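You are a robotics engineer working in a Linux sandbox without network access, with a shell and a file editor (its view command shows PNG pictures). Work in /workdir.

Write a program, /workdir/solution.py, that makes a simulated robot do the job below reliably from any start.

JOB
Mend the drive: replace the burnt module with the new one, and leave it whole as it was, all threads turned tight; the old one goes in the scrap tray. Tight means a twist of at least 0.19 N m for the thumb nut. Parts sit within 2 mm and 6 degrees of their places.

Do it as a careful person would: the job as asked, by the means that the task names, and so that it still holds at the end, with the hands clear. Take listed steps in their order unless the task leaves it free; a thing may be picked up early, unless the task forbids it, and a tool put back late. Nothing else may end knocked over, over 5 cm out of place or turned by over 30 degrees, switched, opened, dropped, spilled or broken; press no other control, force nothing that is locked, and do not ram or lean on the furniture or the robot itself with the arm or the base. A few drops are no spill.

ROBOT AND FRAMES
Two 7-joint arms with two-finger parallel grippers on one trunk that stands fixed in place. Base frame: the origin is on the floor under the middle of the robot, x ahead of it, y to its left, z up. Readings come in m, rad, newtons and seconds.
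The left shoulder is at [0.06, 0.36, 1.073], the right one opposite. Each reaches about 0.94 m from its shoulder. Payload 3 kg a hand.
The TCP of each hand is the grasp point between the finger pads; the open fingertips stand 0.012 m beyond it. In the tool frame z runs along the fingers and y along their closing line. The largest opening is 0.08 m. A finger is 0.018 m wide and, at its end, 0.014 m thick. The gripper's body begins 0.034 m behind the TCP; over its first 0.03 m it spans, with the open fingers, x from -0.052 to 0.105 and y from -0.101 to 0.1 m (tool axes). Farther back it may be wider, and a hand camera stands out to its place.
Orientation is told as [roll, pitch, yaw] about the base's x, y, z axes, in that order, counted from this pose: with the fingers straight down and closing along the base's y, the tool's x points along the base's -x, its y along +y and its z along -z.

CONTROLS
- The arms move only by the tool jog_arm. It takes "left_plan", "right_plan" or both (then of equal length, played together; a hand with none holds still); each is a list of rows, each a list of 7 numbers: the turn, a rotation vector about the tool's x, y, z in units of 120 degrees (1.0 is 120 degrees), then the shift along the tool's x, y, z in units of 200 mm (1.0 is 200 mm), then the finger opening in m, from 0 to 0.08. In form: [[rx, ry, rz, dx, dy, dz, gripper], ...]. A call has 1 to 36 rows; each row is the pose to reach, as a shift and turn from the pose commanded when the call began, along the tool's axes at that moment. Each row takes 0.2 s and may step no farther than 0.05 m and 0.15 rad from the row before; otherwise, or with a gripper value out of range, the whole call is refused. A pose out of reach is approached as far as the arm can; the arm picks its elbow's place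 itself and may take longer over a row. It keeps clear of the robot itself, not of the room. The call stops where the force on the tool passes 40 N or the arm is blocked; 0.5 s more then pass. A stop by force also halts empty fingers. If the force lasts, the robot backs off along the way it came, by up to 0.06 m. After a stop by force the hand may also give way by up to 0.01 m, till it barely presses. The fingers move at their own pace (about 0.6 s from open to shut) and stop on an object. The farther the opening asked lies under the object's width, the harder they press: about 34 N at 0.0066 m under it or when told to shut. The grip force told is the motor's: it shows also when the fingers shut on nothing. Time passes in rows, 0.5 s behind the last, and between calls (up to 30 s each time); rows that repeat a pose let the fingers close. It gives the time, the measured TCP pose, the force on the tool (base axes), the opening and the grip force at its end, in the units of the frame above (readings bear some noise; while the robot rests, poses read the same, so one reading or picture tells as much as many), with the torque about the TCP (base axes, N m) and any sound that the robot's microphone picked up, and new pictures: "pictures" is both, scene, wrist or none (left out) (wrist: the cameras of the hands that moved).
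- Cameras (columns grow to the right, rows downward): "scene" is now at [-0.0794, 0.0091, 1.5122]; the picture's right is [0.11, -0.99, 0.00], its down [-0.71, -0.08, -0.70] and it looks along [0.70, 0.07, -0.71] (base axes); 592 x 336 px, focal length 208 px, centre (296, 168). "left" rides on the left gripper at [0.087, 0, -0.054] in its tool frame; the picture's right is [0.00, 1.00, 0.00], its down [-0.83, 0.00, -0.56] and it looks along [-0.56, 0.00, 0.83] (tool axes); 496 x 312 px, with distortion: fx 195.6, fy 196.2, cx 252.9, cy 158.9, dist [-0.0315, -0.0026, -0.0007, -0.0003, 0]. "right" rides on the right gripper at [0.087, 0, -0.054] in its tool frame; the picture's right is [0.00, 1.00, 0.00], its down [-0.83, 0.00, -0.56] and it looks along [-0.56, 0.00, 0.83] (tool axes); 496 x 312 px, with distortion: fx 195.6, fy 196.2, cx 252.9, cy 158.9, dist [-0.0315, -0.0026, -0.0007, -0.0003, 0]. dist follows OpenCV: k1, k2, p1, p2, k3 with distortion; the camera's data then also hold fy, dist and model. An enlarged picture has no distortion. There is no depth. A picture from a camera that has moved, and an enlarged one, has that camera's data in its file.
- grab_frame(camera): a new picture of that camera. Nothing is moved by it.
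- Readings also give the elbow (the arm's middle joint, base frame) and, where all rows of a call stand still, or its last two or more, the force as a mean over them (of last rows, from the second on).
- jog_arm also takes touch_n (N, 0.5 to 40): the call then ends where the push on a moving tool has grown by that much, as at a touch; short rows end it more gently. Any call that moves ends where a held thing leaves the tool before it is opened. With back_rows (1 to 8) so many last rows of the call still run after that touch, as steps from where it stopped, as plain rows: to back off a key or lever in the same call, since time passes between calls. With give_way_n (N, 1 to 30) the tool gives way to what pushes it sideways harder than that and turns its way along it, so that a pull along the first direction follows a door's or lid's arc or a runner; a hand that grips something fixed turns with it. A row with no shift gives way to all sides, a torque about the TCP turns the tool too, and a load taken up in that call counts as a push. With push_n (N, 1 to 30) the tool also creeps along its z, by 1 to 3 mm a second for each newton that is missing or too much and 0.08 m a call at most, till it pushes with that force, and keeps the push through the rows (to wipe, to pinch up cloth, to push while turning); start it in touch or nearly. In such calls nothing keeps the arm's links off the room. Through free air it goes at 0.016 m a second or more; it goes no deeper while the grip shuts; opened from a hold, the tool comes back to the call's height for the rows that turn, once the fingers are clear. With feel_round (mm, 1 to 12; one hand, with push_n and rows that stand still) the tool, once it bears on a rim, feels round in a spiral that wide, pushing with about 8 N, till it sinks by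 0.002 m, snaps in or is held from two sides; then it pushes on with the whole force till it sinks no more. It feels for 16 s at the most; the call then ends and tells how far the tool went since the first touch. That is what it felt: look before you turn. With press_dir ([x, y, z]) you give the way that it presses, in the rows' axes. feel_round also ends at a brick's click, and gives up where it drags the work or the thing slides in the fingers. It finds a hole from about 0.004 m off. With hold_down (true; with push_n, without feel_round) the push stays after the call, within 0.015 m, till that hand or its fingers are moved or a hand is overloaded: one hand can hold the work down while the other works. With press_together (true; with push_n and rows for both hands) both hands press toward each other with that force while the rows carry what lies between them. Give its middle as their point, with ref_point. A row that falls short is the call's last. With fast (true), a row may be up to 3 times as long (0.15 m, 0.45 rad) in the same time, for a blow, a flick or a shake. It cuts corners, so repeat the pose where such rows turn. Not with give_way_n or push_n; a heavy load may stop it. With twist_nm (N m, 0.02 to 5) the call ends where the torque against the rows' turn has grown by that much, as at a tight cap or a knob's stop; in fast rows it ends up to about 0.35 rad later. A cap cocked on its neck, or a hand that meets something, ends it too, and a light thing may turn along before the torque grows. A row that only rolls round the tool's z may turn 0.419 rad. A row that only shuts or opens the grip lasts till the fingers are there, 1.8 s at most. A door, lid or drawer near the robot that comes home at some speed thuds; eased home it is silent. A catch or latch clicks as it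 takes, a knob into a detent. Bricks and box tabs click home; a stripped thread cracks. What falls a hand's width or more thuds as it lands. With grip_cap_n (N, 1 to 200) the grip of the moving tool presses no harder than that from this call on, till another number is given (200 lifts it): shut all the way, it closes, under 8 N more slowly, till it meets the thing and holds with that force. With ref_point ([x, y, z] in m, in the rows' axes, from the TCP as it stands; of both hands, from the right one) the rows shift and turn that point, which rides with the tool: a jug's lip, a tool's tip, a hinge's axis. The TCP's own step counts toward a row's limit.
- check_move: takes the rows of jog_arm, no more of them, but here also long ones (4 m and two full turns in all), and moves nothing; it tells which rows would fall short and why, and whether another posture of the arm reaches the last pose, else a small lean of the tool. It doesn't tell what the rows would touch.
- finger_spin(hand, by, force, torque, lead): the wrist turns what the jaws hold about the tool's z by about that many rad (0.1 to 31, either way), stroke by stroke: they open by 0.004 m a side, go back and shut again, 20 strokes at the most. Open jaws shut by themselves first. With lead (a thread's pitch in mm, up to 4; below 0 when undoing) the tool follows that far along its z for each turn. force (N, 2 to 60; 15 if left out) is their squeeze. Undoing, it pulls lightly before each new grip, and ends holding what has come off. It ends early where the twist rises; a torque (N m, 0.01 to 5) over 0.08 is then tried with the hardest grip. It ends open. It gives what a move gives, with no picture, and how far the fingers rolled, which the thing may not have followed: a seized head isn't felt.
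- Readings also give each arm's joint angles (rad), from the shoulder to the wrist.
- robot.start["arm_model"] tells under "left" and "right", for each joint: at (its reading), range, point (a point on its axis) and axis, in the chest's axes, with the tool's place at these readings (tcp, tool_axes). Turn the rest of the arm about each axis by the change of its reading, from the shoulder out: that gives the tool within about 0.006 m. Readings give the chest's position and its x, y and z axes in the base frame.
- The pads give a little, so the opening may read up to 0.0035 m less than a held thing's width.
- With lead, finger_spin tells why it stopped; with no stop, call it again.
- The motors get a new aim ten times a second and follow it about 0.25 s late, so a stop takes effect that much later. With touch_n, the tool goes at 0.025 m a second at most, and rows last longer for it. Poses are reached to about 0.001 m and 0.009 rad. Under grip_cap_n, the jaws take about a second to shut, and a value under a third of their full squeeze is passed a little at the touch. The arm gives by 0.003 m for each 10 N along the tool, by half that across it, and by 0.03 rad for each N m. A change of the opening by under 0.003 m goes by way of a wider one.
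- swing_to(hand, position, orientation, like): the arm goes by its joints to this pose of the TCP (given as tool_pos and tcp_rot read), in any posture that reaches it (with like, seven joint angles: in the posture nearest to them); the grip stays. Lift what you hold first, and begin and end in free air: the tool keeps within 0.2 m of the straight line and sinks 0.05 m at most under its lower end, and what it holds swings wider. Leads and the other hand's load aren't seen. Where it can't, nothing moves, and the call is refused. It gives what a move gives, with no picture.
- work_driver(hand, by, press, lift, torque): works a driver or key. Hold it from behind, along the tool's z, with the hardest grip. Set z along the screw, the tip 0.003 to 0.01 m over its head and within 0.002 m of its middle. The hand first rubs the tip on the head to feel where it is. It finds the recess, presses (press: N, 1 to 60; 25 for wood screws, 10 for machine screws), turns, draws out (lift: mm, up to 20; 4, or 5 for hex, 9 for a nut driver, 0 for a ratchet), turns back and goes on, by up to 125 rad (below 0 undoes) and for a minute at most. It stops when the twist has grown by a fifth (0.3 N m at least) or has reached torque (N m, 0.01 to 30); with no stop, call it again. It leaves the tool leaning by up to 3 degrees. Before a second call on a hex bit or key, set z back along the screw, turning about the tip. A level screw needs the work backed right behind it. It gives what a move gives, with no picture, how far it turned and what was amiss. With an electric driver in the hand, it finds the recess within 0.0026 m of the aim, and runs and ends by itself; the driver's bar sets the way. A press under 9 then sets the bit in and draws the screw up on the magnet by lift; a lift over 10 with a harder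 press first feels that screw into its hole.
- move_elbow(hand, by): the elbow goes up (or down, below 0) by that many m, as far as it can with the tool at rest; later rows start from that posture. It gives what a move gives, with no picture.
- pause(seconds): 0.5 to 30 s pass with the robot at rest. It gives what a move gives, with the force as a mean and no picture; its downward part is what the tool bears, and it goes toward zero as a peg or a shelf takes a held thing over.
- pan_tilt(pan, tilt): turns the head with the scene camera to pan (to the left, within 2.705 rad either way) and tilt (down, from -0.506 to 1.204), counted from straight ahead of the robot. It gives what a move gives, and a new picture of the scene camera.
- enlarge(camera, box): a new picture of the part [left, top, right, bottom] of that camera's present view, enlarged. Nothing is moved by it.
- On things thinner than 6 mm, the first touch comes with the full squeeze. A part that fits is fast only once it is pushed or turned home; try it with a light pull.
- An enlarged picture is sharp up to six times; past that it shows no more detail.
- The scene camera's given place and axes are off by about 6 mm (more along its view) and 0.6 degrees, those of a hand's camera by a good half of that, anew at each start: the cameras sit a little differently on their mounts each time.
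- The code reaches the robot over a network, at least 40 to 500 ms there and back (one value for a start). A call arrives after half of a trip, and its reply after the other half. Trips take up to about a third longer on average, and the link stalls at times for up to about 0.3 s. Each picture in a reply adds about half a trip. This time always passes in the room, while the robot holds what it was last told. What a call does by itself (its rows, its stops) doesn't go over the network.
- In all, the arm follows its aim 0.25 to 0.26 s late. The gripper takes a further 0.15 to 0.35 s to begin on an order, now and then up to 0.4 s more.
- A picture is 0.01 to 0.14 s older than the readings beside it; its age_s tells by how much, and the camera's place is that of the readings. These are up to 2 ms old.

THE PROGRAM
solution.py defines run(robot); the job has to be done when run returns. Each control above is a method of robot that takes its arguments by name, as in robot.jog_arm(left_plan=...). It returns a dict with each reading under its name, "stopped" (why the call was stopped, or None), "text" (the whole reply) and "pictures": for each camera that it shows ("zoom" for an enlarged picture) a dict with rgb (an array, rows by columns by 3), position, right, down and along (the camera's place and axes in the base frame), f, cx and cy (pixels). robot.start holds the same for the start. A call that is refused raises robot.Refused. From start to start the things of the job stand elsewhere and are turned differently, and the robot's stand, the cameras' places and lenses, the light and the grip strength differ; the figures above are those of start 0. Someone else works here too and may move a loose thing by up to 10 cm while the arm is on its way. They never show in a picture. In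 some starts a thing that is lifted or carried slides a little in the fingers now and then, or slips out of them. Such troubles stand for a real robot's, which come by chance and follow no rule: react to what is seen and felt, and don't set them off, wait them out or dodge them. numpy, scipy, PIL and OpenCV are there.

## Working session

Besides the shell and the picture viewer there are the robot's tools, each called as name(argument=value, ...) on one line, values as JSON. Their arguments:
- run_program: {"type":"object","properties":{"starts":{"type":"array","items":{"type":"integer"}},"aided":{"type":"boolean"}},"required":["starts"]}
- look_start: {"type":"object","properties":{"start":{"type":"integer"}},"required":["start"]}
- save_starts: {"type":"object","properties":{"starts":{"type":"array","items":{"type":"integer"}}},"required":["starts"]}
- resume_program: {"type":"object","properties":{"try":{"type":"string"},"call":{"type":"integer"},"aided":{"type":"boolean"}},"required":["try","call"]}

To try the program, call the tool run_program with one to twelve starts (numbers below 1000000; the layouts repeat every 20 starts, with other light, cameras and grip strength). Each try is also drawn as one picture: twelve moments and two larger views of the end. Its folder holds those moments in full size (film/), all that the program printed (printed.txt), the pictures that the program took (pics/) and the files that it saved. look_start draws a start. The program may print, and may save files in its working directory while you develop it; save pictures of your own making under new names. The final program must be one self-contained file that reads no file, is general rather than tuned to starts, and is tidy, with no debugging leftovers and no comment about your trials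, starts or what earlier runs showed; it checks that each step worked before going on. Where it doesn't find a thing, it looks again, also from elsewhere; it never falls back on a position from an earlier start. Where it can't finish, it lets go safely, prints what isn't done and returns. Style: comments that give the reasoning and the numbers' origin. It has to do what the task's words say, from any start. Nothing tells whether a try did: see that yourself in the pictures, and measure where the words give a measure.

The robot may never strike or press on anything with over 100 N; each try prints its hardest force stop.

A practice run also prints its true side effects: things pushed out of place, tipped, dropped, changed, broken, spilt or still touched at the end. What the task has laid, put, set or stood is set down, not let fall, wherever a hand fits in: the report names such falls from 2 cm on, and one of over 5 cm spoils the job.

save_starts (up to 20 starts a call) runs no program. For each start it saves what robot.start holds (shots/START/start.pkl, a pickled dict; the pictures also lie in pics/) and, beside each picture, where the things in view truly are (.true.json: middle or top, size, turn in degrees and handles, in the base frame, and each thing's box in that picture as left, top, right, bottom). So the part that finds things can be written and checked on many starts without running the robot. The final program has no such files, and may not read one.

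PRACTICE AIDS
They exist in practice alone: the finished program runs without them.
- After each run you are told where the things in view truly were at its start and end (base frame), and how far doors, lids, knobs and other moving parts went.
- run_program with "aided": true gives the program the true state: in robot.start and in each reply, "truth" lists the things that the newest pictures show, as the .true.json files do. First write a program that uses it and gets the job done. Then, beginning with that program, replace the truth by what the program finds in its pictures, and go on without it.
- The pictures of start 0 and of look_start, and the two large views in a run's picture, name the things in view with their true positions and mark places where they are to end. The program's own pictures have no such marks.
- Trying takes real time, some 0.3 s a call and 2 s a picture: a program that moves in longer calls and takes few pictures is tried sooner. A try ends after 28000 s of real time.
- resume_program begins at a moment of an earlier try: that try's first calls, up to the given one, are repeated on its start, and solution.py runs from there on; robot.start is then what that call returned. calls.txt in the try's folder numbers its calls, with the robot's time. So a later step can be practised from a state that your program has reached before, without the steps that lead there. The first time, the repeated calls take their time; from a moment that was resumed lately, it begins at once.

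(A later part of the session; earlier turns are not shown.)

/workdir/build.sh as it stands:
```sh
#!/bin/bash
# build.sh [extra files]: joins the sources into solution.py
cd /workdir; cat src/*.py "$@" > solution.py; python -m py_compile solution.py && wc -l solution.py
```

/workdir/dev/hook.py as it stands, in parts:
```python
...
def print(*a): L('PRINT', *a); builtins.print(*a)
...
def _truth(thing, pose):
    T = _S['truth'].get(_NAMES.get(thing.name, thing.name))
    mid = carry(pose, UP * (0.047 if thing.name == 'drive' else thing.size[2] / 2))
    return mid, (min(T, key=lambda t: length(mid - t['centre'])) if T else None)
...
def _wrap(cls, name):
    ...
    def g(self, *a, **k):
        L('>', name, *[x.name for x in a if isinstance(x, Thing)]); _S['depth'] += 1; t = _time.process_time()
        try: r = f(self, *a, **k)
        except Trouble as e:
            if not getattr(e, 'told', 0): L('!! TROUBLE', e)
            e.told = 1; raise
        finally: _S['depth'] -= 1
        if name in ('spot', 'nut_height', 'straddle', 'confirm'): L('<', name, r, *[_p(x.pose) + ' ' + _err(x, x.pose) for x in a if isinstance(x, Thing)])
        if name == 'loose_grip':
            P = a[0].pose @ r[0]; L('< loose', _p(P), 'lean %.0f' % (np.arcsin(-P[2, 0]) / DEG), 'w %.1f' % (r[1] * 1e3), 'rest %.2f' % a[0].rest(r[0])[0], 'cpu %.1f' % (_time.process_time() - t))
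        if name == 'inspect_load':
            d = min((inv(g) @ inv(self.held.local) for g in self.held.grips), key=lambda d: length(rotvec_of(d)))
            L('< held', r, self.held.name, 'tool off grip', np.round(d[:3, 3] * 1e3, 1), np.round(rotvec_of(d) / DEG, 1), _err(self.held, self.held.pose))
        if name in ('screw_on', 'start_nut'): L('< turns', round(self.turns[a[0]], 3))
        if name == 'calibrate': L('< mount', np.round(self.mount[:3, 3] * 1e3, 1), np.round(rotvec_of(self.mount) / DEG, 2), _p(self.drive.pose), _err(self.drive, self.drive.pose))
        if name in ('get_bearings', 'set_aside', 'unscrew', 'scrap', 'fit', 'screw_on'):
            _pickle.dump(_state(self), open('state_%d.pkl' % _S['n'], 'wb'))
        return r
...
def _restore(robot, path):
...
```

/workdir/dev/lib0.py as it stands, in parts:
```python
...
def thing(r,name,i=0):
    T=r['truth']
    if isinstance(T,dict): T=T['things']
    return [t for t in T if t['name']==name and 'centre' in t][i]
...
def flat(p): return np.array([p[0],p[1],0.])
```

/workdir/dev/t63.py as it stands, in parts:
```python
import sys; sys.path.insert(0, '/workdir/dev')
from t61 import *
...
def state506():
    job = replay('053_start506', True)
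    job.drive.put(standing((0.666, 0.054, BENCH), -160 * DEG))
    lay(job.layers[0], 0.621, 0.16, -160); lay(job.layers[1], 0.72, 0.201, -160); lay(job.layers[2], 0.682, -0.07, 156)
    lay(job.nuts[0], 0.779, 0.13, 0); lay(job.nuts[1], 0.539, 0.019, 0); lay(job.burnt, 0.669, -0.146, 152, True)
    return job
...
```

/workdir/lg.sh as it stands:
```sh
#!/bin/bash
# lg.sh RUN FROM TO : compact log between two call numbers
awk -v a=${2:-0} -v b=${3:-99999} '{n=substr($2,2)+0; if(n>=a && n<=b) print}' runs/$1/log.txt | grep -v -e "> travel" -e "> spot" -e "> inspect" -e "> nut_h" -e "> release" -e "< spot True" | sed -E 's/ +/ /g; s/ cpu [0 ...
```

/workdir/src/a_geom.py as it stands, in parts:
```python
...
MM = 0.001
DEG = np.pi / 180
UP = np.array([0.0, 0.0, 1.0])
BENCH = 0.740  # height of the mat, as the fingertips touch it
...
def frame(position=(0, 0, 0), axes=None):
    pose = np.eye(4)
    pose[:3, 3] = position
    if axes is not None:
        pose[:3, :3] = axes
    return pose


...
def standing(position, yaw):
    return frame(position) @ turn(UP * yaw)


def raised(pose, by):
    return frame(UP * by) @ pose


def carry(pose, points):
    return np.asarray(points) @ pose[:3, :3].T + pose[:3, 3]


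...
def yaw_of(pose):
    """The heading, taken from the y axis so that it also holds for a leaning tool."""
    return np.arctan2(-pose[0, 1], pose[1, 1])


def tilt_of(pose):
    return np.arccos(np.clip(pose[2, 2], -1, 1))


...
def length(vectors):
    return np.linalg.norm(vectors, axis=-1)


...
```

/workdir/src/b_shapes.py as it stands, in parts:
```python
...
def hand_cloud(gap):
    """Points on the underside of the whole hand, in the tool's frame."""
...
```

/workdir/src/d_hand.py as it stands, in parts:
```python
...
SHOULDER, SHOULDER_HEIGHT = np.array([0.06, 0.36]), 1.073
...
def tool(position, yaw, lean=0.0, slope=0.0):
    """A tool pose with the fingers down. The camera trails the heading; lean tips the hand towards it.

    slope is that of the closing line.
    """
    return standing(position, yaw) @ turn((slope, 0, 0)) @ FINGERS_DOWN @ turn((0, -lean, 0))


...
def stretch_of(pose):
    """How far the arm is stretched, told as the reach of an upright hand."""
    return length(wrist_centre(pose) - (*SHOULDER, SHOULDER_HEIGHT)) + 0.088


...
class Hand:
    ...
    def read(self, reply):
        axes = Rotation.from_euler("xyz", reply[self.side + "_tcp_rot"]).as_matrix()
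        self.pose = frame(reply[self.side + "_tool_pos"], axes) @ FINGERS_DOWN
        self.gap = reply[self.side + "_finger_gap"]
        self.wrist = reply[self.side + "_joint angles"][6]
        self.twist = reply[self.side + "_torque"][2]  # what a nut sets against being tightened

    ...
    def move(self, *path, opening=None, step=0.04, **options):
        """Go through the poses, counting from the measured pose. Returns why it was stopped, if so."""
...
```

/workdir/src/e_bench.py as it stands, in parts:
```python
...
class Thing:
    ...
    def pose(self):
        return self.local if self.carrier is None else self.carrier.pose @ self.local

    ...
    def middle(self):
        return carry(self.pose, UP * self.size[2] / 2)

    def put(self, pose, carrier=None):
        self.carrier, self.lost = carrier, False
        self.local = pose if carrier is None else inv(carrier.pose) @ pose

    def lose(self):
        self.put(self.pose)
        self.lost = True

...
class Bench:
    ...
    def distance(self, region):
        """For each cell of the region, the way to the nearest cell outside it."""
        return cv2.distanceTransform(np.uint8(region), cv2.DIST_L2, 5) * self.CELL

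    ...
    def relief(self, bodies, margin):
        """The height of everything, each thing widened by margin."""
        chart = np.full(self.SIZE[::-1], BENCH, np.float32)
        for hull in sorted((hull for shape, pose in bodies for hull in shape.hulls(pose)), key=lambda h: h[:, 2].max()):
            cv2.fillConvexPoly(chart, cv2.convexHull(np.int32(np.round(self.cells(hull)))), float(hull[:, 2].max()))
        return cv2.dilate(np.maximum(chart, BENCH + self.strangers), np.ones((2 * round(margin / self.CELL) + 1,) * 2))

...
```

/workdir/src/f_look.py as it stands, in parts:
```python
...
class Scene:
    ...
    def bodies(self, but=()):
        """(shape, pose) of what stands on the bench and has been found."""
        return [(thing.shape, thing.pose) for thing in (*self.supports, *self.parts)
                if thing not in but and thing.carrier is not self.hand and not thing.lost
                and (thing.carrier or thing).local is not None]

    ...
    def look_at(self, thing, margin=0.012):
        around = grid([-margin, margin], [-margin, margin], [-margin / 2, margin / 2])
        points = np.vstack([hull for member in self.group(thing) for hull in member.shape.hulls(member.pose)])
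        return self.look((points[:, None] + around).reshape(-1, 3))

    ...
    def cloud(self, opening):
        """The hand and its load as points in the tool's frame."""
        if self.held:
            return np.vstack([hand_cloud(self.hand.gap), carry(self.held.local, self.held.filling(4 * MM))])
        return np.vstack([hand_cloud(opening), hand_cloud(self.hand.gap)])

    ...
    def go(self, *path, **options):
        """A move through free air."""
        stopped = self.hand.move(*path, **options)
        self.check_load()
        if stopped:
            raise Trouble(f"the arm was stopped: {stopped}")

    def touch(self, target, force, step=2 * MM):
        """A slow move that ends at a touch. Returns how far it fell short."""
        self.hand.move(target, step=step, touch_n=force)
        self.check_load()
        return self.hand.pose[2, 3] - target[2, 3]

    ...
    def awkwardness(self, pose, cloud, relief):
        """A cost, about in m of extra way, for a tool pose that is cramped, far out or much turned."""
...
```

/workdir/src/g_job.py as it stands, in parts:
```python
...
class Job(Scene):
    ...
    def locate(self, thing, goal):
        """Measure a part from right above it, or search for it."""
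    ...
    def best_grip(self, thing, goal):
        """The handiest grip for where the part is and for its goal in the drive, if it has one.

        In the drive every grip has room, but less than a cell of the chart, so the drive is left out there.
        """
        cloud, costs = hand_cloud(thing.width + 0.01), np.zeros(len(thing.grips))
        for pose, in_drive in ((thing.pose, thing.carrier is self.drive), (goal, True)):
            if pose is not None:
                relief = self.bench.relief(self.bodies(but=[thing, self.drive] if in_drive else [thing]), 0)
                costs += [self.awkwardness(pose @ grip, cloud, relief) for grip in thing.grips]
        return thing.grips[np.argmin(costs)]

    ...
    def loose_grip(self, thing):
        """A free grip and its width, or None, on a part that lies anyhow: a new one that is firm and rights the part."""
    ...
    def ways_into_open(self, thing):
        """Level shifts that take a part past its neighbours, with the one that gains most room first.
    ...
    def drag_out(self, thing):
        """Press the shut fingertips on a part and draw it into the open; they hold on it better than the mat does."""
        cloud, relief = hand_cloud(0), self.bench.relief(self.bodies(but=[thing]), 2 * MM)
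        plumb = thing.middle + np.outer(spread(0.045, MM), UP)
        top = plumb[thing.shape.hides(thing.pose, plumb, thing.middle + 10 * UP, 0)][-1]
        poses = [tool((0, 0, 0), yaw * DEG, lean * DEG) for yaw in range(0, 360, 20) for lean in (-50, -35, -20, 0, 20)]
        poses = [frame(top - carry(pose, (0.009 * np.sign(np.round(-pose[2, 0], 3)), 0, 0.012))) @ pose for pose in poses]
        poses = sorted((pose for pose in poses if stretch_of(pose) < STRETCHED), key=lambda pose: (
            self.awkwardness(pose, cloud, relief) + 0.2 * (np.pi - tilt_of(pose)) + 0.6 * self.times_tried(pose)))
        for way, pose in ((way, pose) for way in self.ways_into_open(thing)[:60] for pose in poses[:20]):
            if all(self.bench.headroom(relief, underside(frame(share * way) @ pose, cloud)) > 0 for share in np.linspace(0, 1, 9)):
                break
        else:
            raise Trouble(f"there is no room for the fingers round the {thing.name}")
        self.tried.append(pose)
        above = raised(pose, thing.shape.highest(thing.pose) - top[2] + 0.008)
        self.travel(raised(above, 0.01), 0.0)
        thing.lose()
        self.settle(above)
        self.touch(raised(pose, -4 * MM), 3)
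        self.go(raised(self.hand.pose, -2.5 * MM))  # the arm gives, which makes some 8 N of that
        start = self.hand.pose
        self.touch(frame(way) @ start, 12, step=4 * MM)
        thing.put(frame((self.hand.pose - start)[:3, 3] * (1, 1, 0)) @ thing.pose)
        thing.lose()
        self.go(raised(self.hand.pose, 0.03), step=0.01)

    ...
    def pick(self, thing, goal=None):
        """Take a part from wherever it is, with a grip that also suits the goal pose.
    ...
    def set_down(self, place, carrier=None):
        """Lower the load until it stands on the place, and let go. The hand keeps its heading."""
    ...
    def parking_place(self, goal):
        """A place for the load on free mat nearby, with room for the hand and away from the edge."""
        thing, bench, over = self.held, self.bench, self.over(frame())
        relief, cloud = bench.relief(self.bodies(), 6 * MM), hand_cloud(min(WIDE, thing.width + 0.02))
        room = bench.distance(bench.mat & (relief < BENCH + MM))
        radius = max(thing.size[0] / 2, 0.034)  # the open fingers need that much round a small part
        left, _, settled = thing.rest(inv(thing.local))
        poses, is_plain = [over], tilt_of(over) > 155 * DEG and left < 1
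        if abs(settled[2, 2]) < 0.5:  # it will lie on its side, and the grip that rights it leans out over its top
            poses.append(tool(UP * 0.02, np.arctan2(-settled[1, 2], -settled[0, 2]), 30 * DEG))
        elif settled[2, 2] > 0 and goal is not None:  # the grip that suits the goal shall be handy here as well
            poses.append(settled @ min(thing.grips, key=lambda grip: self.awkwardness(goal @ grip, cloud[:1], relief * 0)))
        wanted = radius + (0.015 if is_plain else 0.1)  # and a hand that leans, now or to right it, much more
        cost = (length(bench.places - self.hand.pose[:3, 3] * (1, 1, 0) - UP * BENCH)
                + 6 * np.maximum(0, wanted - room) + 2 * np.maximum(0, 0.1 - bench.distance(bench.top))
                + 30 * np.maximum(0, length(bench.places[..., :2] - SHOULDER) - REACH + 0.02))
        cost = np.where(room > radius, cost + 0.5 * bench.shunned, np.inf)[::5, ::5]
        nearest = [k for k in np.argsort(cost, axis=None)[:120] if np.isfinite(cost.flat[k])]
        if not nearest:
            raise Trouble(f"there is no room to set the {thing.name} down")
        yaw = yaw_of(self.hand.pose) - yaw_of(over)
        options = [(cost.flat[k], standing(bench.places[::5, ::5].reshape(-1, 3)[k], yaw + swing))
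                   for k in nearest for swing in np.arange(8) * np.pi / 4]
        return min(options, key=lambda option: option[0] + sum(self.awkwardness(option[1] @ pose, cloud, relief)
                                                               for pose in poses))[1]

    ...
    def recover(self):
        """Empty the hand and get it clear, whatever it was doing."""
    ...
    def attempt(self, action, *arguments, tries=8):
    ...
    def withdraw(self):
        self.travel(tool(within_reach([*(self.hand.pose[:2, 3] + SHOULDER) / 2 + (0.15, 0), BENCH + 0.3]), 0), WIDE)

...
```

```bash
cd /workdir; python - <<'E'
p='src/g_job.py'; s=open(p).read()
def rep(old,new):
    global s
    assert s.count(old)==1, old
    s=s.replace(old,new)
rep('''            poses.append(settled @ min(thing.grips, key=lambda grip: self.awkwardness(goal @ grip, cloud[:1], relief * 0)))
''','''            poses.append(settled @ self.best_grip(thing, goal))
''')
rep('''        """The handiest grip for where the part is and for its goal in the drive, if it has one.
''','''        """The handiest grip for where the part stands, unless it is held, and for its goal in the drive, if any.
''')
rep('''        for pose, in_drive in ((thing.pose, thing.carrier is self.drive), (goal, True)):
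''','''        for pose, in_drive in ((None if thing is self.held else thing.pose, thing.carrier is self.drive), (goal, True)):
''')
rep('''        poses = [tool((0, 0, 0), yaw * DEG, lean * DEG) for yaw in range(0, 360, 20) for lean in (-50, -35, -20, 0, 20)]
        poses = [frame(top - carry(pose, (0.009 * np.sign(np.round(-pose[2, 0], 3)), 0, 0.012))) @ pose for pose in poses]
''','''        poses = [tool(top, yaw * DEG, lean * DEG) @ frame((-0.009 * np.sign(lean), 0, -0.012))  # on the tips' lowest edge
                 for yaw in range(0, 360, 20) for lean in (-50, -35, -20, 0, 20)]
''')
open(p,'w').write(s)
E
./build.sh; grep -n "_begin" -A8 dev/x_end.py | head; grep -ln "def _begin" dev/*; cat > dev/t64.py <<'E'
import sys, time; sys.path.insert(0, '/workdir/dev')
from t63 import *
job = state506(); t = job.burnt
for lean in (-35, 0, 20): print(lean, carry(tool((0,0,0), 0.3, lean * DEG) @ frame((-0.009 * np.sign(lean), 0, -0.012)), hand_cloud(0))[:, 2].min())
t0 = time.time(); print(job.loose_grip(t), time.time() - t0)
t0 = time.time(); print(np.round(job.ways_into_open(t)[:8] * 1e3), time.time() - t0)
P = lambda n: (lambda p, *a, **k: print(n, np.round(p[:3, 3] * 1e3, 1), round(yaw_of(p) / DEG), round(tilt_of(p) / DEG), round(stretch_of(p), 3)) or setattr(job.hand, 'pose', p))
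job.travel, job.settle, job.touch, job.go = map(P, ('travel', 'settle', 'touch', 'go'))
lens = pic('/workdir/runs/053_start506/pics/000_left.png')
things = [job.drive, job.tray, job.plate, *job.parts]; who = lambda c: None if c is None else things.index(c)
pickle.dump(dict(mount=job.mount, balance=job.balance, offsets=job.offsets, grasped=0.039, opening=0.08, lens=lens,
   things=[(who(x.carrier), x.local, x.lost) for x in things], mat=job.bench.mat, top=job.bench.top, strangers=job.bench.strangers, dragged=job.dragged, turns=[0, 0]), open('/workdir/dev/state506.pkl', 'wb'))
t0 = time.time(); job.drag_out(t); print(time.time() - t0); t.put(t.pose); print(t.middle, job.loose_grip(t) is not None)
E
OMP_NUM_THREADS=1 python dev/t64.py
```

```text
1961 solution.py
dev/x_t8.py
053_start506 new -31 drive -160 [[(59, 0.18, 4), (-70, 0.02, 4)], [(-121, 0.03, 4), (110, 1.11, 2)]]
-35 -1.734723475976807e-18
0 -1.734723475976807e-18
20 0.0
None 7.206504583358765
[[ -9.  23.   0.]
 [ -3.  20.   0.]
 [  0.  20.   0.]
 [-17.  30.   0.]
 [-10.  28.   0.]
 [-15.  26.   0.]
 [ -4.  25.   0.]
 [  5.  14.   0.]] 0.020884990692138672
travel [ 673.1 -147.5  786.4] -20 160 0.745
settle [ 673.1 -147.5  776.4] -20 160 0.747
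touch [ 673.1 -147.5  763.4] -20 160 0.75
go [ 673.1 -147.5  760.9] -20 160 0.75
touch [ 664.5 -124.   760.9] -20 160 0.729
go [ 664.5 -124.   790.9] -20 160 0.723
0.03548479080200195
[ 0.6604495  -0.12250768  0.747     ] True
```

```bash
cd /workdir; cat > dev/x_drag.py <<'E'

for _n in ('drag_out',): _wrap(Job, _n)
def _run(robot):
    job = _restore(robot, '/workdir/dev/state506.pkl'); job.burnt.lose()
    job.attempt(job.scrap, job.burnt)
    for t in (job.nuts[1], job.layers[2], job.layers[1], job.layers[0], job.nuts[0], job.new):
        try:
            job.locate(t, None); a = t.middle.copy(); job.drag_out(t); b = t.middle.copy(); job.locate(t, None)
            builtins.print('DRAG', t.name, 'hand', np.round((b - a) * 1e3, 1), 'part', np.round((t.middle - a) * 1e3, 1), 'tilt', round(tilt_of(t.pose) / DEG))
        except Trouble as e: builtins.print('DRAG', t.name, e); job.recover()
    job.withdraw()
E
./build.sh dev/hook.py dev/x_drag.py
```

```text
2074 solution.py
```

resume_program(try="053_start506", call=180, aided=true)

```text
start 506: the program ran to its end; ended at 507 s after 9 calls; force stops 0; side effects: none; picture: runs/054_start506/film.png
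truly, at the start (base frame, m): motor drive middle [0.667, 0.054, 0.787], turned -160.0 degrees; new module middle [0.523, -0.071, 0.755], turned -32.0 degrees; drive heat sink middle [0.667, 0.054, 0.786], turned -160.0 degrees; drive fan middle [0.667, 0.054, 0.805], turned -160.0 degrees; finger guard middle [0.667, 0.054, 0.818], turned -160.0 degrees; thumb nut middle [0.701, 0.066, 0.83], turned -160.0 degrees; thumb nut middle [0.633, 0.041, 0.83], turned -160.0 degrees; scrap tray top [0.601, -0.191, 0.744], turned -135.0 degrees; scrap tray middle [0.601, -0.191, 0.752], turned -135.0 degrees; spares plate middle [0.523, -0.071, 0.744], turned -122.0 degrees; motor drive leaflet middle [0.88, -0.172, 0.873], turned -137.0 degrees
truly, at the end (base frame, m): motor drive middle [0.666, 0.054, 0.787], turned -160.0 degrees; new module middle [0.523, -0.071, 0.755], turned -32.0 degrees; drive heat sink middle [0.621, 0.16, 0.752], turned -160.0 degrees; drive fan middle [0.72, 0.201, 0.747], turned -160.0 degrees; finger guard middle [0.682, -0.07, 0.745], turned 156.0 degrees; thumb nut middle [0.539, 0.019, 0.747], turned 111.0 degrees; burnt module middle [0.669, -0.146, 0.747], turned 152.0 degrees; scrap tray top [0.601, -0.191, 0.744], turned -135.0 degrees; scrap tray middle [0.601, -0.191, 0.752], turned -135.0 degrees; spares plate middle [0.523, -0.071, 0.744], turned -122.0 degrees; motor drive leaflet middle [0.88, -0.172, 0.873], turned -137.0 degrees
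CRASH  *a, **k)
             ~^^^^^^^^^^^^^^^
  File "solution.py", line 1590, in scrap
    self.pick(thing)
    ~~~~~~~~~^^^^^^^
  File "solution.py", line 2011, in g
    try: r = f(self, *a, **k)
             ~^^^^^^^^^^^^^^^
  File "solution.py", line 1494, in pick
    loose = self.loose_grip(thing)
  File "solution.py", line 2018, in g
    P = a[0].pose @ r[0]; L('< loose', _p(P), 'lean %.0f' % (np.arcsin(-P[2, 0]) / DEG), 'w %.1f' % (r[1] * 1e3), 'rest %.2f' % a[0].rest(r[0])[0], 'cpu %.1f' % (_time.process_time() - t))
                    ~^^^
TypeError: 'NoneType' object is not subscriptable
```

```bash
cd /workdir; sed -i "s/if name == 'loose_grip':/if name == 'loose_grip' and r:/" dev/hook.py; ./build.sh dev/hook.py dev/x_drag.py
```

```text
2074 solution.py
```

resume_program(try="053_start506", call=180, aided=true)

```text
start 506: the program ran to its end; ended at 1069 s after 180 calls; force stops 1, the hardest at 40 N; side effects: none; picture: runs/055_start506/film.png
truly, at the start (base frame, m): motor drive middle [0.667, 0.054, 0.787], turned -160.0 degrees; new module middle [0.523, -0.071, 0.755], turned -32.0 degrees; drive heat sink middle [0.667, 0.054, 0.786], turned -160.0 degrees; drive fan middle [0.667, 0.054, 0.805], turned -160.0 degrees; finger guard middle [0.667, 0.054, 0.818], turned -160.0 degrees; thumb nut middle [0.701, 0.066, 0.83], turned -160.0 degrees; thumb nut middle [0.633, 0.041, 0.83], turned -160.0 degrees; scrap tray top [0.601, -0.191, 0.744], turned -135.0 degrees; scrap tray middle [0.601, -0.191, 0.752], turned -135.0 degrees; spares plate middle [0.523, -0.071, 0.744], turned -122.0 degrees; motor drive leaflet middle [0.88, -0.172, 0.873], turned -137.0 degrees
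truly, at the end (base frame, m): motor drive middle [0.666, 0.054, 0.787], turned -160.0 degrees; new module middle [0.537, -0.071, 0.755], turned -32.0 degrees; drive heat sink middle [0.617, 0.151, 0.752], turned -160.0 degrees; drive fan middle [0.733, 0.201, 0.747], turned -160.0 degrees; finger guard middle [0.692, -0.078, 0.745], turned 156.0 degrees; thumb nut middle [0.788, 0.13, 0.747], turned 65.0 degrees; thumb nut middle [0.542, 0.018, 0.747], turned 111.0 degrees; burnt module middle [0.601, -0.191, 0.751], turned 165.0 degrees; scrap tray top [0.601, -0.191, 0.744], turned -135.0 degrees; spares plate middle [0.523, -0.071, 0.744], turned -122.0 degrees
Trying again, as the burnt module slipped out of the fingers.
DRAG second nut hand [ 3.9 -0.7  0. ] part [ 2.9 -0.9 -0.2] tilt 1
DRAG finger guard hand [10.9 -9.3  0. ] part [10.2 -8.7 -0.1] tilt 0
DRAG fan hand [14.5  0.   0. ] part [12.8 -0.4 -0.1] tilt 0
DRAG heat sink hand [ -4.7 -13.4   0. ] part [-3.5 -8.9 -0. ] tilt 1
DRAG first nut hand [11.9  0.7  0. ] part [ 9.3  0.3 -0.3] tilt 1
DRAG new module hand [14.3 -0.1  0. ] part [14.8 -0.8 -0.3] tilt 0
```

```bash
cd /workdir; ./lg.sh 055_start506 0 75 | grep -v "^[0-9. #]*match" | cut -c1-175 | head -120; echo ......; awk '/> drag_out/{c=9} c>0{print; c--}' runs/055_start506/log.txt | grep -v travel | tail -48 | sed -E 's/ +/ /g' | cut -c1-200
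```

```text
0.0 #0 > scrap burnt module
0.0 #0 > pick burnt module
0.0 #0 > seek burnt module
478.7 #1 jog n8 rz-0.81 d [18.5 -8.9 -125.3] g80.0 -> [659.7 -117.3 940.4] j7 -0.50 gap 80.0 F [1.1, 0.5, -0.7] Tz -0.01 
478.7 #3 > confirm burnt module
494.7 #4 jog n17 rz-1.84 d [-19.8 -6.9 119.7] g80.0 -> [659.3 -138.9 819.5] j7 1.26 gap 80.0 F [-0.3, -0.3, 0.1] Tz 0.01 
500.1 #6 jog n20 rz2.10 d [0.4 -0.1 15.3] g80.0 -> [659. -139.4 804.7] j7 -0.71 gap 80.0 F [-0.9, -0.3, -0.2] Tz -0.01 
505.6 #8 jog n21 rz2.10 d [1.1 0.5 -6.3] g80.0 -> [660. -137.7 810.1] j7 -2.71 gap 80.0 F [0.3, 0.2, -0.5] Tz 0.0 
505.6 #9 < confirm True (668.7 -146.6 754.2 y-28.5 t178.9) ERR [-0.4 -0.6 0.2] y-0.5 tilt 180
505.6 #9 > loose_grip burnt module
505.6 #9 > drag_out burnt module
521.8 #10 jog n5 rz-0.11 d [16.2 3. 23.4] g0.0 -> [672.7 -148.7 787.2] j7 -2.33 gap 0.2 F [0.1, 0.1, 0.8] Tz 0.01 
523.0 #11 jog n2 rz0.00 d [-3.7 -0.5 9.4] g0.0 -> [672.4 -148.3 777.4] j7 -2.33 gap 0.2 F [0.5, 0.0, 0.6] Tz -0.01 
525.3 #12 jog n7 rz0.00 d [-4.3 -0.2 12.1] g0.0 {'touch_n': 3} -> [672.6 -148.7 768.7] j7 -2.34 gap 0.2 F [-0.1, 0.6, -0.7] Tz 0.03 TOUCH7ged by as much 
526.4 #13 jog n1 rz-0.00 d [-0.8 -0. 2.4] g0.0 -> [672.9 -148.5 768.6] j7 -2.34 gap 0.2 F [-1.7, 0.3, 5.9] Tz 0.01 
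528.2 #14 jog n5 rz0.00 d [-9.4 -17.3 -3.4] g0.0 {'touch_n': 12} -> [669.2 -129. 768.5] j7 -2.32 gap 0.2 F [0.3, 0.4, 2.6] Tz 0.04 
529.8 #15 jog n4 rz-0.00 d [10.2 0.1 -28.2] g0.0 -> [669.4 -128.9 795.4] j7 -2.33 gap 0.2 F [-0.6, 0.2, -0.1] Tz 0.02 
529.8 #15 > seek burnt module
531.1 #16 ELBOW [0.469, 0.997, 0.267, 1.381, -0.632, 0.52, -2.398]
536.0 #17 jog n20 rz-2.22 d [26.8 -23. -143.8] g0.0 -> [655.4 -98.1 940.2] j7 -0.57 gap 0.2 F [-0.3, 0.2, -0.5] Tz 0.0 
536.0 #19 > confirm burnt module
552.5 #20 jog n17 rz-1.85 d [-29.6 0.6 135.1] g80.0 -> [665.1 -126. 805.1] j7 1.18 gap 80.0 F [0.1, -0.6, -0.5] Tz 0.0 
558.1 #22 jog n21 rz2.10 d [0.3 0.2 0.3] g80.0 -> [664.8 -126.5 804.8] j7 -0.78 gap 80.0 F [0.5, 0.1, -0.8] Tz 0.02 
563.6 #24 jog n21 rz2.10 d [0.9 0.1 -0.] g80.0 -> [664.6 -125.5 804.6] j7 -2.75 gap 80.0 F [0.0, 0.9, 0.8] Tz 0.03 
563.6 #25 < confirm True (665.3 -126.2 754.4 y-28.4 t179.7) ERR [0.3 -0.2 0.4] y-0.4 tilt 180
563.6 #25 > loose_grip burnt module
563.6 #25 < loose (666.6 -123.8 757.7 y-118.4 t160.0) lean 20 w 40.0 rest 0.00
563.6 #25 > take burnt module
573.5 #26 jog n2 rz0.00 d [0. -0. 0.] g80.0 -> [665. -125.4 805.] j7 -2.75 gap 80.0 F [-0.7, -0.3, 0.4] Tz -0.03 
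577.6 #27 jog n16 rz-1.52 d [0.8 -2.1 3.1] g80.0 -> [666.9 -123.9 801.3] j7 -1.32 gap 80.0 F [0.3, 1.1, -0.1] Tz 0.02 
579.6 #28 jog n6 rz-0.00 d [-0.1 -0.3 17.8] g54.0 -> [666.2 -123.8 784.5] j7 -1.54 gap 54.4 F [0.0, 0.5, -0.5] Tz -0.01 
580.9 #29 jog n2 rz-0.00 d [3.9 0.3 10.3] g54.0 -> [666.7 -123.5 773.] j7 -1.54 gap 54.4 F [-1.0, -0.8, -0.2] Tz 0.01 
581.9 #30 jog n1 rz0.01 d [-0.5 0.1 -0.3] g54.0 -> [666.7 -123.6 773.2] j7 -1.54 gap 54.4 F [0.2, 0.5, -0.3] Tz 0.0 
583.5 #31 jog n4 rz-0.00 d [5. 0. 14.7] g54.0 {'touch_n': 10} -> [666.7 -124.2 757.8] j7 -1.55 gap 54.4 F [0.4, 0.1, -0.8] Tz -0.02 
585.5 #32 jog n1 rz0.00 d [0. 0. 0.] g0.0 -> [666.6 -124.3 757.7] j7 -1.55 gap 39.0 F [-0.1, 0.4, -0.2] Tz 0.01 
585.5 #32 > lift
587.1 #33 jog n4 rz0.00 d [-5.8 -0.1 -16.] g0.0 {'touch_n': 8} -> [666.6 -124.8 775.5] j7 -1.54 gap 39.0 F [0.2, 0.0, -0.3] Tz 0.0 
587.1 #34 < held True burnt module tool off grip [-12.9 0. 26.1] [0.000e+00 1.732e+02 1.000e-01] ERR [1. 0.7 0.3] y-0.5 tilt 180
590.5 #35 jog n9 rz-0.70 d [-91.3 -29.3 6.1] g0.0 -> [599.8 -187.1 801.2] j7 -0.79 gap 0.0 F [0.7, -0.2, 0.8] Tz -0.01 STOP stopped in row 9 (left hand): the held thing left t
590.5 #35 !! TROUBLE the burnt module slipped out of the fingers
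590.5 #35 PRINT Trying again, as the burnt module slipped out of the fingers.
590.5 #35 > recover
592.0 #36 jog n1 rz0.00 d [0. 0. 0.] g35.0 -> [599.7 -187.2 801.3] j7 -0.79 gap 34.9 F [-0.1, -0.4, 0.5] Tz 0.01 
593.6 #37 jog n4 rz0.00 d [-12.3 0.1 -27.3] g35.0 -> [599.1 -187.8 831.6] j7 -0.77 gap 34.9 F [0.1, 0.8, -0.3] Tz 0.01 
593.6 #37 > scrap burnt module
593.6 #37 > pick burnt module
593.6 #37 > seek burnt module
595.4 #38 jog n5 rz0.04 d [-18.9 2.5 -110.4] g35.0 -> [594.3 -160. 940.1] j7 -0.58 gap 34.9 F [-0.7, 0.1, 0.7] Tz 0.03 
595.4 #40 > confirm burnt module
612.6 #41 jog n17 rz-1.87 d [-18.5 12.5 131.9] g80.0 -> [609.6 -174.9 807.6] j7 1.16 gap 79.8 F [-0.4, 0.4, -0.3] Tz -0.02 
617.8 #43 jog n19 rz2.10 d [-0.3 -0.7 -0.2] g80.0 -> [611.4 -175.6 808.1] j7 -0.78 gap 79.8 F [0.1, 1.2, -1.2] Tz 0.0 
623.0 #45 jog n19 rz2.10 d [0.5 -1.1 0.3] g80.0 -> [609.3 -175.2 807.4] j7 -2.74 gap 79.8 F [-0.1, -0.2, -0.1] Tz -0.03 
623.0 #46 < confirm True (610.0 -175.5 758.4 y-11.0 t179.7) ERR [0. -0.5 0.4] y0.0 tilt 180
623.0 #46 > loose_grip burnt module
623.0 #46 < loose (604.7 -174.5 762.0 y169.0 t170.0) lean -10 w 32.0 rest 0.00
623.0 #46 > take burnt module
634.1 #47 jog n5 rz-0.35 d [-4.2 1.5 20.3] g46.0 -> [604.9 -174.6 788.] j7 -2.27 gap 45.9 F [-0.3, -0.2, 0.1] Tz -0.03 
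635.3 #48 jog n2 rz0.00 d [-2. -0.1 10.3] g46.0 -> [605. -174.5 776.8] j7 -2.27 gap 45.9 F [-0.8, -0.1, 0.2] Tz -0.03 
636.3 #49 jog n1 rz-0.00 d [-0.1 0.1 -0.7] g46.0 -> [605.1 -174.5 777.6] j7 -2.28 gap 45.9 F [-0.3, -0.5, 0.7] Tz 0.03 
637.4 #50 jog n1 rz-0.00 d [-0.4 0.1 0.1] g46.0 -> [605.1 -174.3 777.8] j7 -2.27 gap 45.9 F [0.9, 0.4, 0.5] Tz 0.01 
639.0 #51 jog n4 rz-0.00 d [-3.1 0.2 15.5] g46.0 {'touch_n': 10} -> [604.5 -174.7 762.] j7 -2.27 gap 45.9 F [0.8, 0.0, 0.8] Tz 0.0 
640.9 #52 jog n1 rz0.00 d [0. 0. 0.] g0.0 -> [604.6 -174.4 761.7] j7 -2.26 gap 30.8 F [0.3, 0.0, -0.1] Tz 0.02 
640.9 #52 > lift
642.5 #53 jog n4 rz0.00 d [3. 0. -16.7] g0.0 {'touch_n': 8} -> [604.4 -174.5 778.5] j7 -2.26 gap 30.8 F [0.2, 0.2, -1.1] Tz -0.01 
642.5 #54 < held True burnt module tool off grip [-10.7 6.4 25.7] [114.7 -111.3 -5.5] ERR [0.1 0.4 0.2] y-0.6 tilt 180
644.7 #55 jog n3 rz0.08 d [-3.1 14.7 -23.5] g0.0 -> [594.8 -188.2 801.1] j7 -2.31 gap 30.8 F [1.0, 0.0, -0.4] Tz -0.04 
644.7 #57 < held True burnt module tool off grip [-10.5 6.2 25.9] [114.5 -111.5 -5.6] ERR [-0.3 0.3 0.5] y-0.1 tilt 179
644.7 #57 > set_down scrap tray
647.4 #58 jog n2 rz-0.00 d [-4.7 1.1 25.1] g0.0 -> [594.5 -189. 774.9] j7 -2.30 gap 30.8 F [0.5, -0.7, -0.1] Tz 0.0 
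650.3 #59 jog n9 rz0.00 d [-3.3 0.1 17.1] g0.0 {'touch_n': 5} -> [595.3 -189.2 762.2] j7 -2.29 gap 30.8 F [0.7, -0.7, 0.5] Tz -0.02 TOUCH9ged by as much 
651.7 #60 jog n1 rz0.00 d [0. 0. 0.] g41.8 -> [595.3 -189.1 762.1] j7 -2.30 gap 42.0 F [-0.7, -0.5, 0.7] Tz 0.02 
653.3 #61 jog n4 rz-0.01 d [6.1 0.2 -29.5] g41.8 -> [595.2 -189.1 791.8] j7 -2.30 gap 42.0 F [0.3, -0.2, -0.7] Tz 0.01 
653.3 #61 > seek burnt module
658.0 #62 jog n19 rz-2.05 d [21.9 -27.2 -146.6] g41.8 -> [594.3 -161.5 940.1] j7 -0.56 gap 42.0 F [-0.3, 0.0, 1.4] Tz 0.0 
658.0 #64 > confirm burnt module
673.6 #65 jog n17 rz-1.85 d [-2.920e+01 -1.000e-01 1.308e+02] g80.0 -> [599.9 -190.6 809.4] j7 1.18 gap 80.1 F [-0.1, -0.5, -0.6] Tz -0.02 
678.8 #67 jog n19 rz2.10 d [-1.1 -0.2 0.1] g80.0 -> [601.1 -189.6 809.7] j7 -0.76 gap 80.1 F [-0.3, -0.1, -0.4] Tz 0.03 
683.9 #69 jog n19 rz2.10 d [-0.5 0.2 0.2] g80.0 -> [601.5 -190.1 808.8] j7 -2.72 gap 80.1 F [-1.0, -0.7, -0.4] Tz -0.01 
683.9 #70 < confirm True (601.2 -190.8 758.4 y-14.8 t178.2) ERR [0.1 -0. 0.4] y0.2 tilt 180
693.8 #71 jog n8 rz0.22 d [-164.7 -143.5 4.7] g80.0 -> [538.9 19.8 804.3] j7 -2.97 gap 80.1 F [0.6, 0.6, -0.1] Tz -0.02 
693.8 #72 > drag_out second nut
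696.3 #73 jog n5 rz-0.43 d [0.7 -0.2 19.4] g0.0 -> [540.5 18.3 784.8] j7 -2.57 gap 0.0 F [0.0, 0.4, 0.2] Tz 0.01 
697.3 #74 jog n1 rz-0.00 d [-1.7 -0.2 9.8] g0.0 -> [538.5 19.1 775.3] j7 -2.57 gap 0.0 F [1.4, 0.2, 0.3] Tz 0.04 
699.5 #75 jog n7 rz-0.00 d [0.6 -0.1 12.8] g0.0 {'touch_n': 3} -> [539. 19.6 767.3] j7 -2.57 gap 0.0 F [-0.7, 0.2, 0.9] Tz 0.0 TOUCH7ged by as much 
......
 693.8 #72 > drag_out second nut
 696.3 #73 jog n5 rz-0.43 d [ 0.7 -0.2 19.4] g0.0 -> [540.5 18.3 784.8] j7 -2.57 gap 0.0 F [0.0, 0.4, 0.2] Tz 0.01 
 697.3 #74 jog n1 rz-0.00 d [-1.7 -0.2 9.8] g0.0 -> [538.5 19.1 775.3] j7 -2.57 gap 0.0 F [1.4, 0.2, 0.3] Tz 0.04 
 699.5 #75 jog n7 rz-0.00 d [ 0.6 -0.1 12.8] g0.0 {'touch_n': 3} -> [539. 19.6 767.3] j7 -2.57 gap 0.0 F [-0.7, 0.2, 0.9] Tz 0.0 STOP stopped in row 7 (left hand): the force on the tool changed by as 
 700.6 #76 jog n1 rz0.00 d [0. 0. 2.5] g0.0 -> [539.1 19.5 767.3] j7 -2.57 gap 0.0 F [-1.9, 1.6, 4.0] Tz 0.0 
 701.9 #77 jog n4 rz-0.00 d [14.8 -2.6 -0. ] g0.0 {'touch_n': 12} -> [543. 18.8 767.3] j7 -2.57 gap 12.3 F [0.3, -0.4, 0.6] Tz 0.0 STOP stopped in row 3 (left hand): the force on the tool passed its l
 703.5 #78 jog n4 rz-0.00 d [ -0.1 0. -30. ] g0.0 -> [543.1 17.8 796.8] j7 -2.59 gap 0.3 F [-0.2, 0.7, 0.0] Tz 0.04 
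 703.5 #78 > seek second nut
 740.2 #89 > drag_out finger guard
 742.9 #90 jog n2 rz-0.07 d [ 1.1 -1. 19.1] g0.0 -> [682.7 -70.4 780.3] j7 -2.63 gap 0.0 F [-0.2, 0.1, -0.7] Tz -0.03 
 744.1 #91 jog n2 rz-0.01 d [-1.2 -0.3 10.3] g0.0 -> [681.7 -69.5 770. ] j7 -2.63 gap 0.0 F [0.1, -0.8, 0.5] Tz 0.03 
 746.3 #92 jog n7 rz0.01 d [ 0.1 0.2 13. ] g0.0 {'touch_n': 3} -> [682.5 -69.7 762. ] j7 -2.63 gap 0.0 F [-0.7, 0.0, -0.4] Tz 0.0 STOP stopped in row 7 (left hand): the force on the tool changed by as
 747.4 #93 jog n1 rz0.00 d [ 0. -0. 2.5] g0.0 -> [682.8 -69.9 761.9] j7 -2.63 gap 0.0 F [-0.1, 0.6, 3.1] Tz 0.01 
 749.0 #94 jog n4 rz0.00 d [14.1 5.2 0. ] g0.0 {'touch_n': 12} -> [693.7 -79.2 761.9] j7 -2.66 gap 0.0 F [-1.6, 0.2, 5.1] Tz -0.02 
 750.6 #95 jog n4 rz0.00 d [ -0.1 0.1 -30. ] g0.0 -> [693.9 -79.3 789.3] j7 -2.66 gap 0.0 F [0.3, 0.2, -0.2] Tz 0.02 
 750.6 #95 > seek finger guard
 810.9 #106 > drag_out fan
 813.4 #107 jog n4 rz-0.35 d [-0.2 0.9 19.5] g0.0 -> [719.6 200.6 785. ] j7 -1.97 gap 0.1 F [-0.2, 0.7, -0.1] Tz -0.03 
 814.6 #108 jog n2 rz0.00 d [ 0.3 -0.1 10. ] g0.0 -> [720.8 200.9 774.9] j7 -1.97 gap 0.1 F [-0.4, 0.3, -0.1] Tz -0.01 
 815.7 #109 jog n1 rz-0.00 d [-0.7 -0.6 -0.1] g0.0 -> [719.7 201.1 775.1] j7 -1.97 gap 0.1 F [0.6, 0.1, -0.5] Tz -0.01 
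 817.9 #110 jog n7 rz-0.00 d [ 0. 0.3 12.6] g0.0 {'touch_n': 3} -> [719.9 201. 767.4] j7 -1.97 gap 0.1 F [-0.6, -0.3, 1.0] Tz -0.03 STOP stopped in row 7 (left hand): the force on the tool changed by 
 818.9 #111 jog n1 rz0.00 d [0. 0. 2.5] g0.0 -> [720.2 200.9 767.3] j7 -1.97 gap 0.1 F [-1.4, 0.3, 4.0] Tz 0.01 
 820.6 #112 jog n4 rz0.00 d [11.5 9.6 -0. ] g0.0 {'touch_n': 12} -> [734.7 200.9 767.1] j7 -1.98 gap 0.1 F [-1.5, 0.7, 6.8] Tz -0.01 
 822.2 #113 jog n4 rz0.00 d [ 0. 0. -30.] g0.0 -> [734.7 200.7 794.7] j7 -1.99 gap 0.1 F [-0.1, 0.0, 0.3] Tz 0.01 
 885.2 #124 > drag_out heat sink
 888.0 #125 jog n4 rz-0.35 d [-0.2 0.2 19.3] g0.0 -> [620.6 159.2 794.9] j7 -1.75 gap 0.0 F [0.3, -0.2, 1.0] Tz -0.01 
 889.3 #126 jog n2 rz0.00 d [ 0.7 -0.7 10.9] g0.0 -> [620.8 160.4 783.9] j7 -1.74 gap 0.0 F [0.2, -0.1, 0.1] Tz 0.01 
 891.5 #127 jog n7 rz0.00 d [-0.2 0.1 12.9] g0.0 {'touch_n': 3} -> [620.8 159.8 776.2] j7 -1.74 gap 0.0 F [-0.1, 0.3, 0.1] Tz 0.05 STOP stopped in row 6 (left hand): the force on the tool changed by a
 892.5 #128 jog n1 rz0.00 d [-0. 0. 2.5] g0.0 -> [620.9 159.8 776.2] j7 -1.74 gap 0.0 F [-1.1, -2.2, 4.3] Tz 0.02 
 894.2 #129 jog n4 rz0.00 d [-13. 7.5 -0. ] g0.0 {'touch_n': 12} -> [616.2 146.4 776.1] j7 -1.71 gap 0.0 F [-1.0, 1.3, 5.8] Tz 0.02 
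 895.8 #130 jog n4 rz-0.00 d [ 0.1 0. -30. ] g0.0 -> [616.2 146. 804. ] j7 -1.73 gap 0.0 F [0.4, 0.6, 0.7] Tz -0.03 
 895.8 #130 > seek heat sink
 962.8 #142 > drag_out first nut
 965.2 #143 jog n2 rz-0.00 d [-0.1 0.6 19.3] g0.0 -> [778.8 129.2 784.5] j7 -2.76 gap 0.0 F [-0.6, 0.4, 0.4] Tz -0.01 
 966.2 #144 jog n1 rz0.00 d [ 0.1 -0.2 9.5] g0.0 -> [779.1 129.2 775.7] j7 -2.76 gap 0.0 F [-0.6, 0.5, 0.4] Tz 0.01 
 967.3 #145 jog n1 rz0.00 d [-0.2 -0.2 0.7] g0.0 -> [779.1 129.3 774.4] j7 -2.76 gap 0.0 F [0.1, 0.4, -0.4] Tz 0.02 
 969.4 #146 jog n6 rz0.00 d [-0.2 -0.1 11.9] g0.0 {'touch_n': 3} -> [778.8 129.4 767.2] j7 -2.76 gap 0.0 F [0.5, -0.9, 0.4] Tz -0.01 STOP stopped in row 6 (left hand): the force on the tool changed by
 970.4 #147 jog n1 rz0.00 d [0. 0. 2.5] g0.0 -> [779. 129.4 767.2] j7 -2.76 gap 0.0 F [-1.7, -1.1, 4.6] Tz 0.03 
 972.2 #148 jog n4 rz0.00 d [15. 0. 0.] g0.0 {'touch_n': 12} -> [790.9 130.1 767.3] j7 -2.77 gap 0.0 F [-1.4, 0.1, 4.3] Tz 0.05 STOP stopped in row 4 (left hand): the force on the tool changed by as m
 973.8 #149 jog n4 rz0.00 d [ 0.1 0. -30. ] g0.0 -> [790.5 130. 794.2] j7 -2.77 gap 0.0 F [0.4, -0.1, -0.3] Tz -0.02 
1013.9 #162 > drag_out new module
1016.5 #163 jog n2 rz-0.04 d [-0. 0.4 20.5] g0.0 -> [523.1 -70.8 792. ] j7 -1.30 gap 0.2 F [-0.6, 0.6, -0.8] Tz 0.02 
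1017.7 #164 jog n2 rz0.00 d [-0.5 -0.5 10. ] g0.0 -> [521.5 -70.9 782.4] j7 -1.30 gap 0.2 F [0.0, 0.5, 0.2] Tz 0.02 
1018.8 #165 jog n1 rz0.00 d [0.5 0.9 0.4] g0.0 -> [522.7 -70.5 781.6] j7 -1.31 gap 0.2 F [0.4, 0.1, -0.3] Tz 0.0 
1020.9 #166 jog n7 rz-0.00 d [-0.4 0. 12.6] g0.0 {'touch_n': 3} -> [523.1 -71.1 774.5] j7 -1.31 gap 0.2 F [0.8, 0.8, -0.1] Tz 0.01 STOP stopped in row 6 (left hand): the force on the tool changed by a
1021.9 #167 jog n1 rz-0.00 d [ 0. -0. 2.5] g0.0 -> [523.3 -71.3 774.4] j7 -1.31 gap 0.2 F [-0.4, 0.8, 3.9] Tz 0.01 
1023.5 #168 jog n4 rz-0.00 d [ 7.5 13. 0. ] g0.0 {'touch_n': 12} -> [537.6 -71.4 774.2] j7 -1.32 gap 0.2 F [-0.8, -1.6, 4.9] Tz -0.02 
1025.1 #169 jog n4 rz-0.00 d [ -0.1 0.1 -30. ] g0.0 -> [537.1 -70.3 802. ] j7 -1.32 gap 0.2 F [0.1, -0.3, -0.7] Tz 0.0 
```

```bash
cd /workdir; cat > dev/x_drag2.py <<'E'

def _run(robot):
    job = _restore(robot, '/workdir/dev/state506.pkl'); t = job.nuts[1]; k = 0
    job.locate(t, None)
    for name, gap, off, press, lean in (('base', 0, 0, 2.5, 0), ('light', 0, 0, 1.5, 0), ('gap4', 0.004, 0, 2, 0), ('one', 0, 0.007, 2, 0), ('lean', 0, 0, 2, 20), ('gap4lean', 0.004, 0, 2, 20)):
        out = []
        for d in (np.array([-0.02, 0.015, 0]), np.array([0.02, -0.015, 0]), np.array([-0.022, -0.005, 0]), np.array([0.022, 0.005, 0])):
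            try:
                top = t.middle + UP * 0.0075; a = t.middle.copy(); k += 1
                pose = tool(top, -1.2 + 0.25 * (k % 4), lean * DEG) @ frame((-0.009 * np.sign(lean), off, -0.012))
                job.go(raised(pose, 0.008), opening=gap, step=0.015); job.touch(raised(pose, -4 * MM), 3); job.go(raised(job.hand.pose, -press * MM)); f = _S['last']['left_ft_force'][2]
                st = job.hand.move(frame(d) @ job.hand.pose, step=0.004, touch_n=12); g = job.hand.gap; f2 = _S['last']['left_ft_force'][2]
                job.go(raised(job.hand.pose, 0.04), step=0.02, opening=0.06); t.put(frame(d) @ t.pose); job.look_at(t, 0.03)
                c = np.array(_truth(t, t.pose)[1]['centre']); t.put(standing((*c[:2], BENCH), 0))
                out.append('F%.0f/%.0f gap%.0f %s moved %.0f' % (f, f2, g * 1e3, (st or '')[45:62], length((c - a)[:2]) * 1e3))
            except Trouble as e: out.append(str(e)); job.recover()
        builtins.print(name, ' | '.join(out))
    job.withdraw()
E
./build.sh dev/hook.py dev/x_drag2.py
```

```text
2081 solution.py
```

resume_program(try="053_start506", call=180, aided=true)

```text
start 506: the program ran to its end; ended at 698 s after 144 calls; force stops 5, the hardest at 40 N; side effects: none; picture: runs/056_start506/film.png
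truly, at the start (base frame, m): motor drive middle [0.667, 0.054, 0.787], turned -160.0 degrees; new module middle [0.523, -0.071, 0.755], turned -32.0 degrees; drive heat sink middle [0.667, 0.054, 0.786], turned -160.0 degrees; drive fan middle [0.667, 0.054, 0.805], turned -160.0 degrees; finger guard middle [0.667, 0.054, 0.818], turned -160.0 degrees; thumb nut middle [0.701, 0.066, 0.83], turned -160.0 degrees; thumb nut middle [0.633, 0.041, 0.83], turned -160.0 degrees; scrap tray top [0.601, -0.191, 0.744], turned -135.0 degrees; scrap tray middle [0.601, -0.191, 0.752], turned -135.0 degrees; spares plate middle [0.523, -0.071, 0.744], turned -122.0 degrees; motor drive leaflet middle [0.88, -0.172, 0.873], turned -137.0 degrees
truly, at the end (base frame, m): motor drive middle [0.644, 0.09, 0.787], turned 172.0 degrees; new module middle [0.523, -0.071, 0.755], turned -32.0 degrees; drive heat sink middle [0.623, 0.179, 0.752], turned -175.0 degrees; drive fan middle [0.72, 0.201, 0.747], turned -160.0 degrees; finger guard middle [0.682, -0.07, 0.745], turned 156.0 degrees; thumb nut middle [0.779, 0.13, 0.747], turned 65.0 degrees; thumb nut middle [0.477, 0.07, 0.747], turned 117.0 degrees; burnt module middle [0.669, -0.146, 0.747], turned 152.0 degrees; scrap tray top [0.601, -0.191, 0.744], turned -135.0 degrees; spares plate middle [0.523, -0.071, 0.744], turned -122.0 degrees
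base F4/1 gap0 e tool changed by moved 0 | the arm was stopped: stopped in row 3 (left hand): the force on the tool passed its limit at 40 N (the readings are from after the stop); the commanded pose is now the measured one | F5/6 gap0  moved 21 | F5/0 gap2 e tool passed its moved 2
light F5/5 gap0  moved 21 | F4/2 gap0 e tool passed its moved 2 | F4/3 gap0  moved 21 | F3/4 gap0  moved 10
gap4 F4/4 gap4  moved 22 | F5/1 gap5 e tool passed its moved 1 | F5/3 gap5 e tool changed by moved 5 | F5/7 gap5  moved 16
one F6/5 gap0  moved 17 | F4/4 gap1 e tool passed its moved 16 | F3/4 gap0  moved 15 | F5/6 gap0  moved 19
lean F4/6 gap0  moved 25 | F4/0 gap0  moved 6 | F5/0 gap0  moved 6 | F5/7 gap0  moved 21
gap4lean F5/4 gap5  moved 21 | F5/1 gap4  moved 0 | F7/4 gap4  moved 22 | F5/7 gap4  moved 22
```

```bash
cd /workdir; python - <<'E'
s=open('dev/x_drag2.py').read()
s=s.replace('''    job.locate(t, None)
''','''    b = job.bench; room = b.distance(b.mat & (b.relief(job.bodies(but=[t]), 0) < BENCH + MM)) * (length(b.places[..., :2] - SHOULDER) < 0.7)
    far = b.distance(b.relief(job.bodies(but=[t]), 0) < BENCH + 0.035); score = np.minimum(room, 0.06) * 3 + np.minimum(far, 0.2) * (room > 0.055)
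    p = b.places.reshape(-1, 3)[score.argmax()]; builtins.print('place', p, room.flat[score.argmax()], far.flat[score.argmax()])
    job.pick(t); job.set_down(frame(p)); job.locate(t, None)
''')
s=s.replace("for d in (np.array([-0.02, 0.015, 0]), np.array([0.02, -0.015, 0]), np.array([-0.022, -0.005, 0]), np.array([0.022, 0.005, 0])):","for d in (np.array([-0.02, 0.015, 0]), np.array([0.02, -0.015, 0]), np.array([-0.022, -0.005, 0]), np.array([0.022, 0.005, 0]), np.array([0.005, -0.022, 0]), np.array([-0.005, 0.022, 0])):")
s=s.replace("k += 1\n","k += 1\n                if length((a - p)[:2]) > 0.03: d = (p - a) * (1, 1, 0) / length((a - p)[:2]) * 0.023\n")
open('dev/x_drag2.py','w').write(s)
E
./build.sh dev/hook.py dev/x_drag2.py
```

```text
2085 solution.py
```

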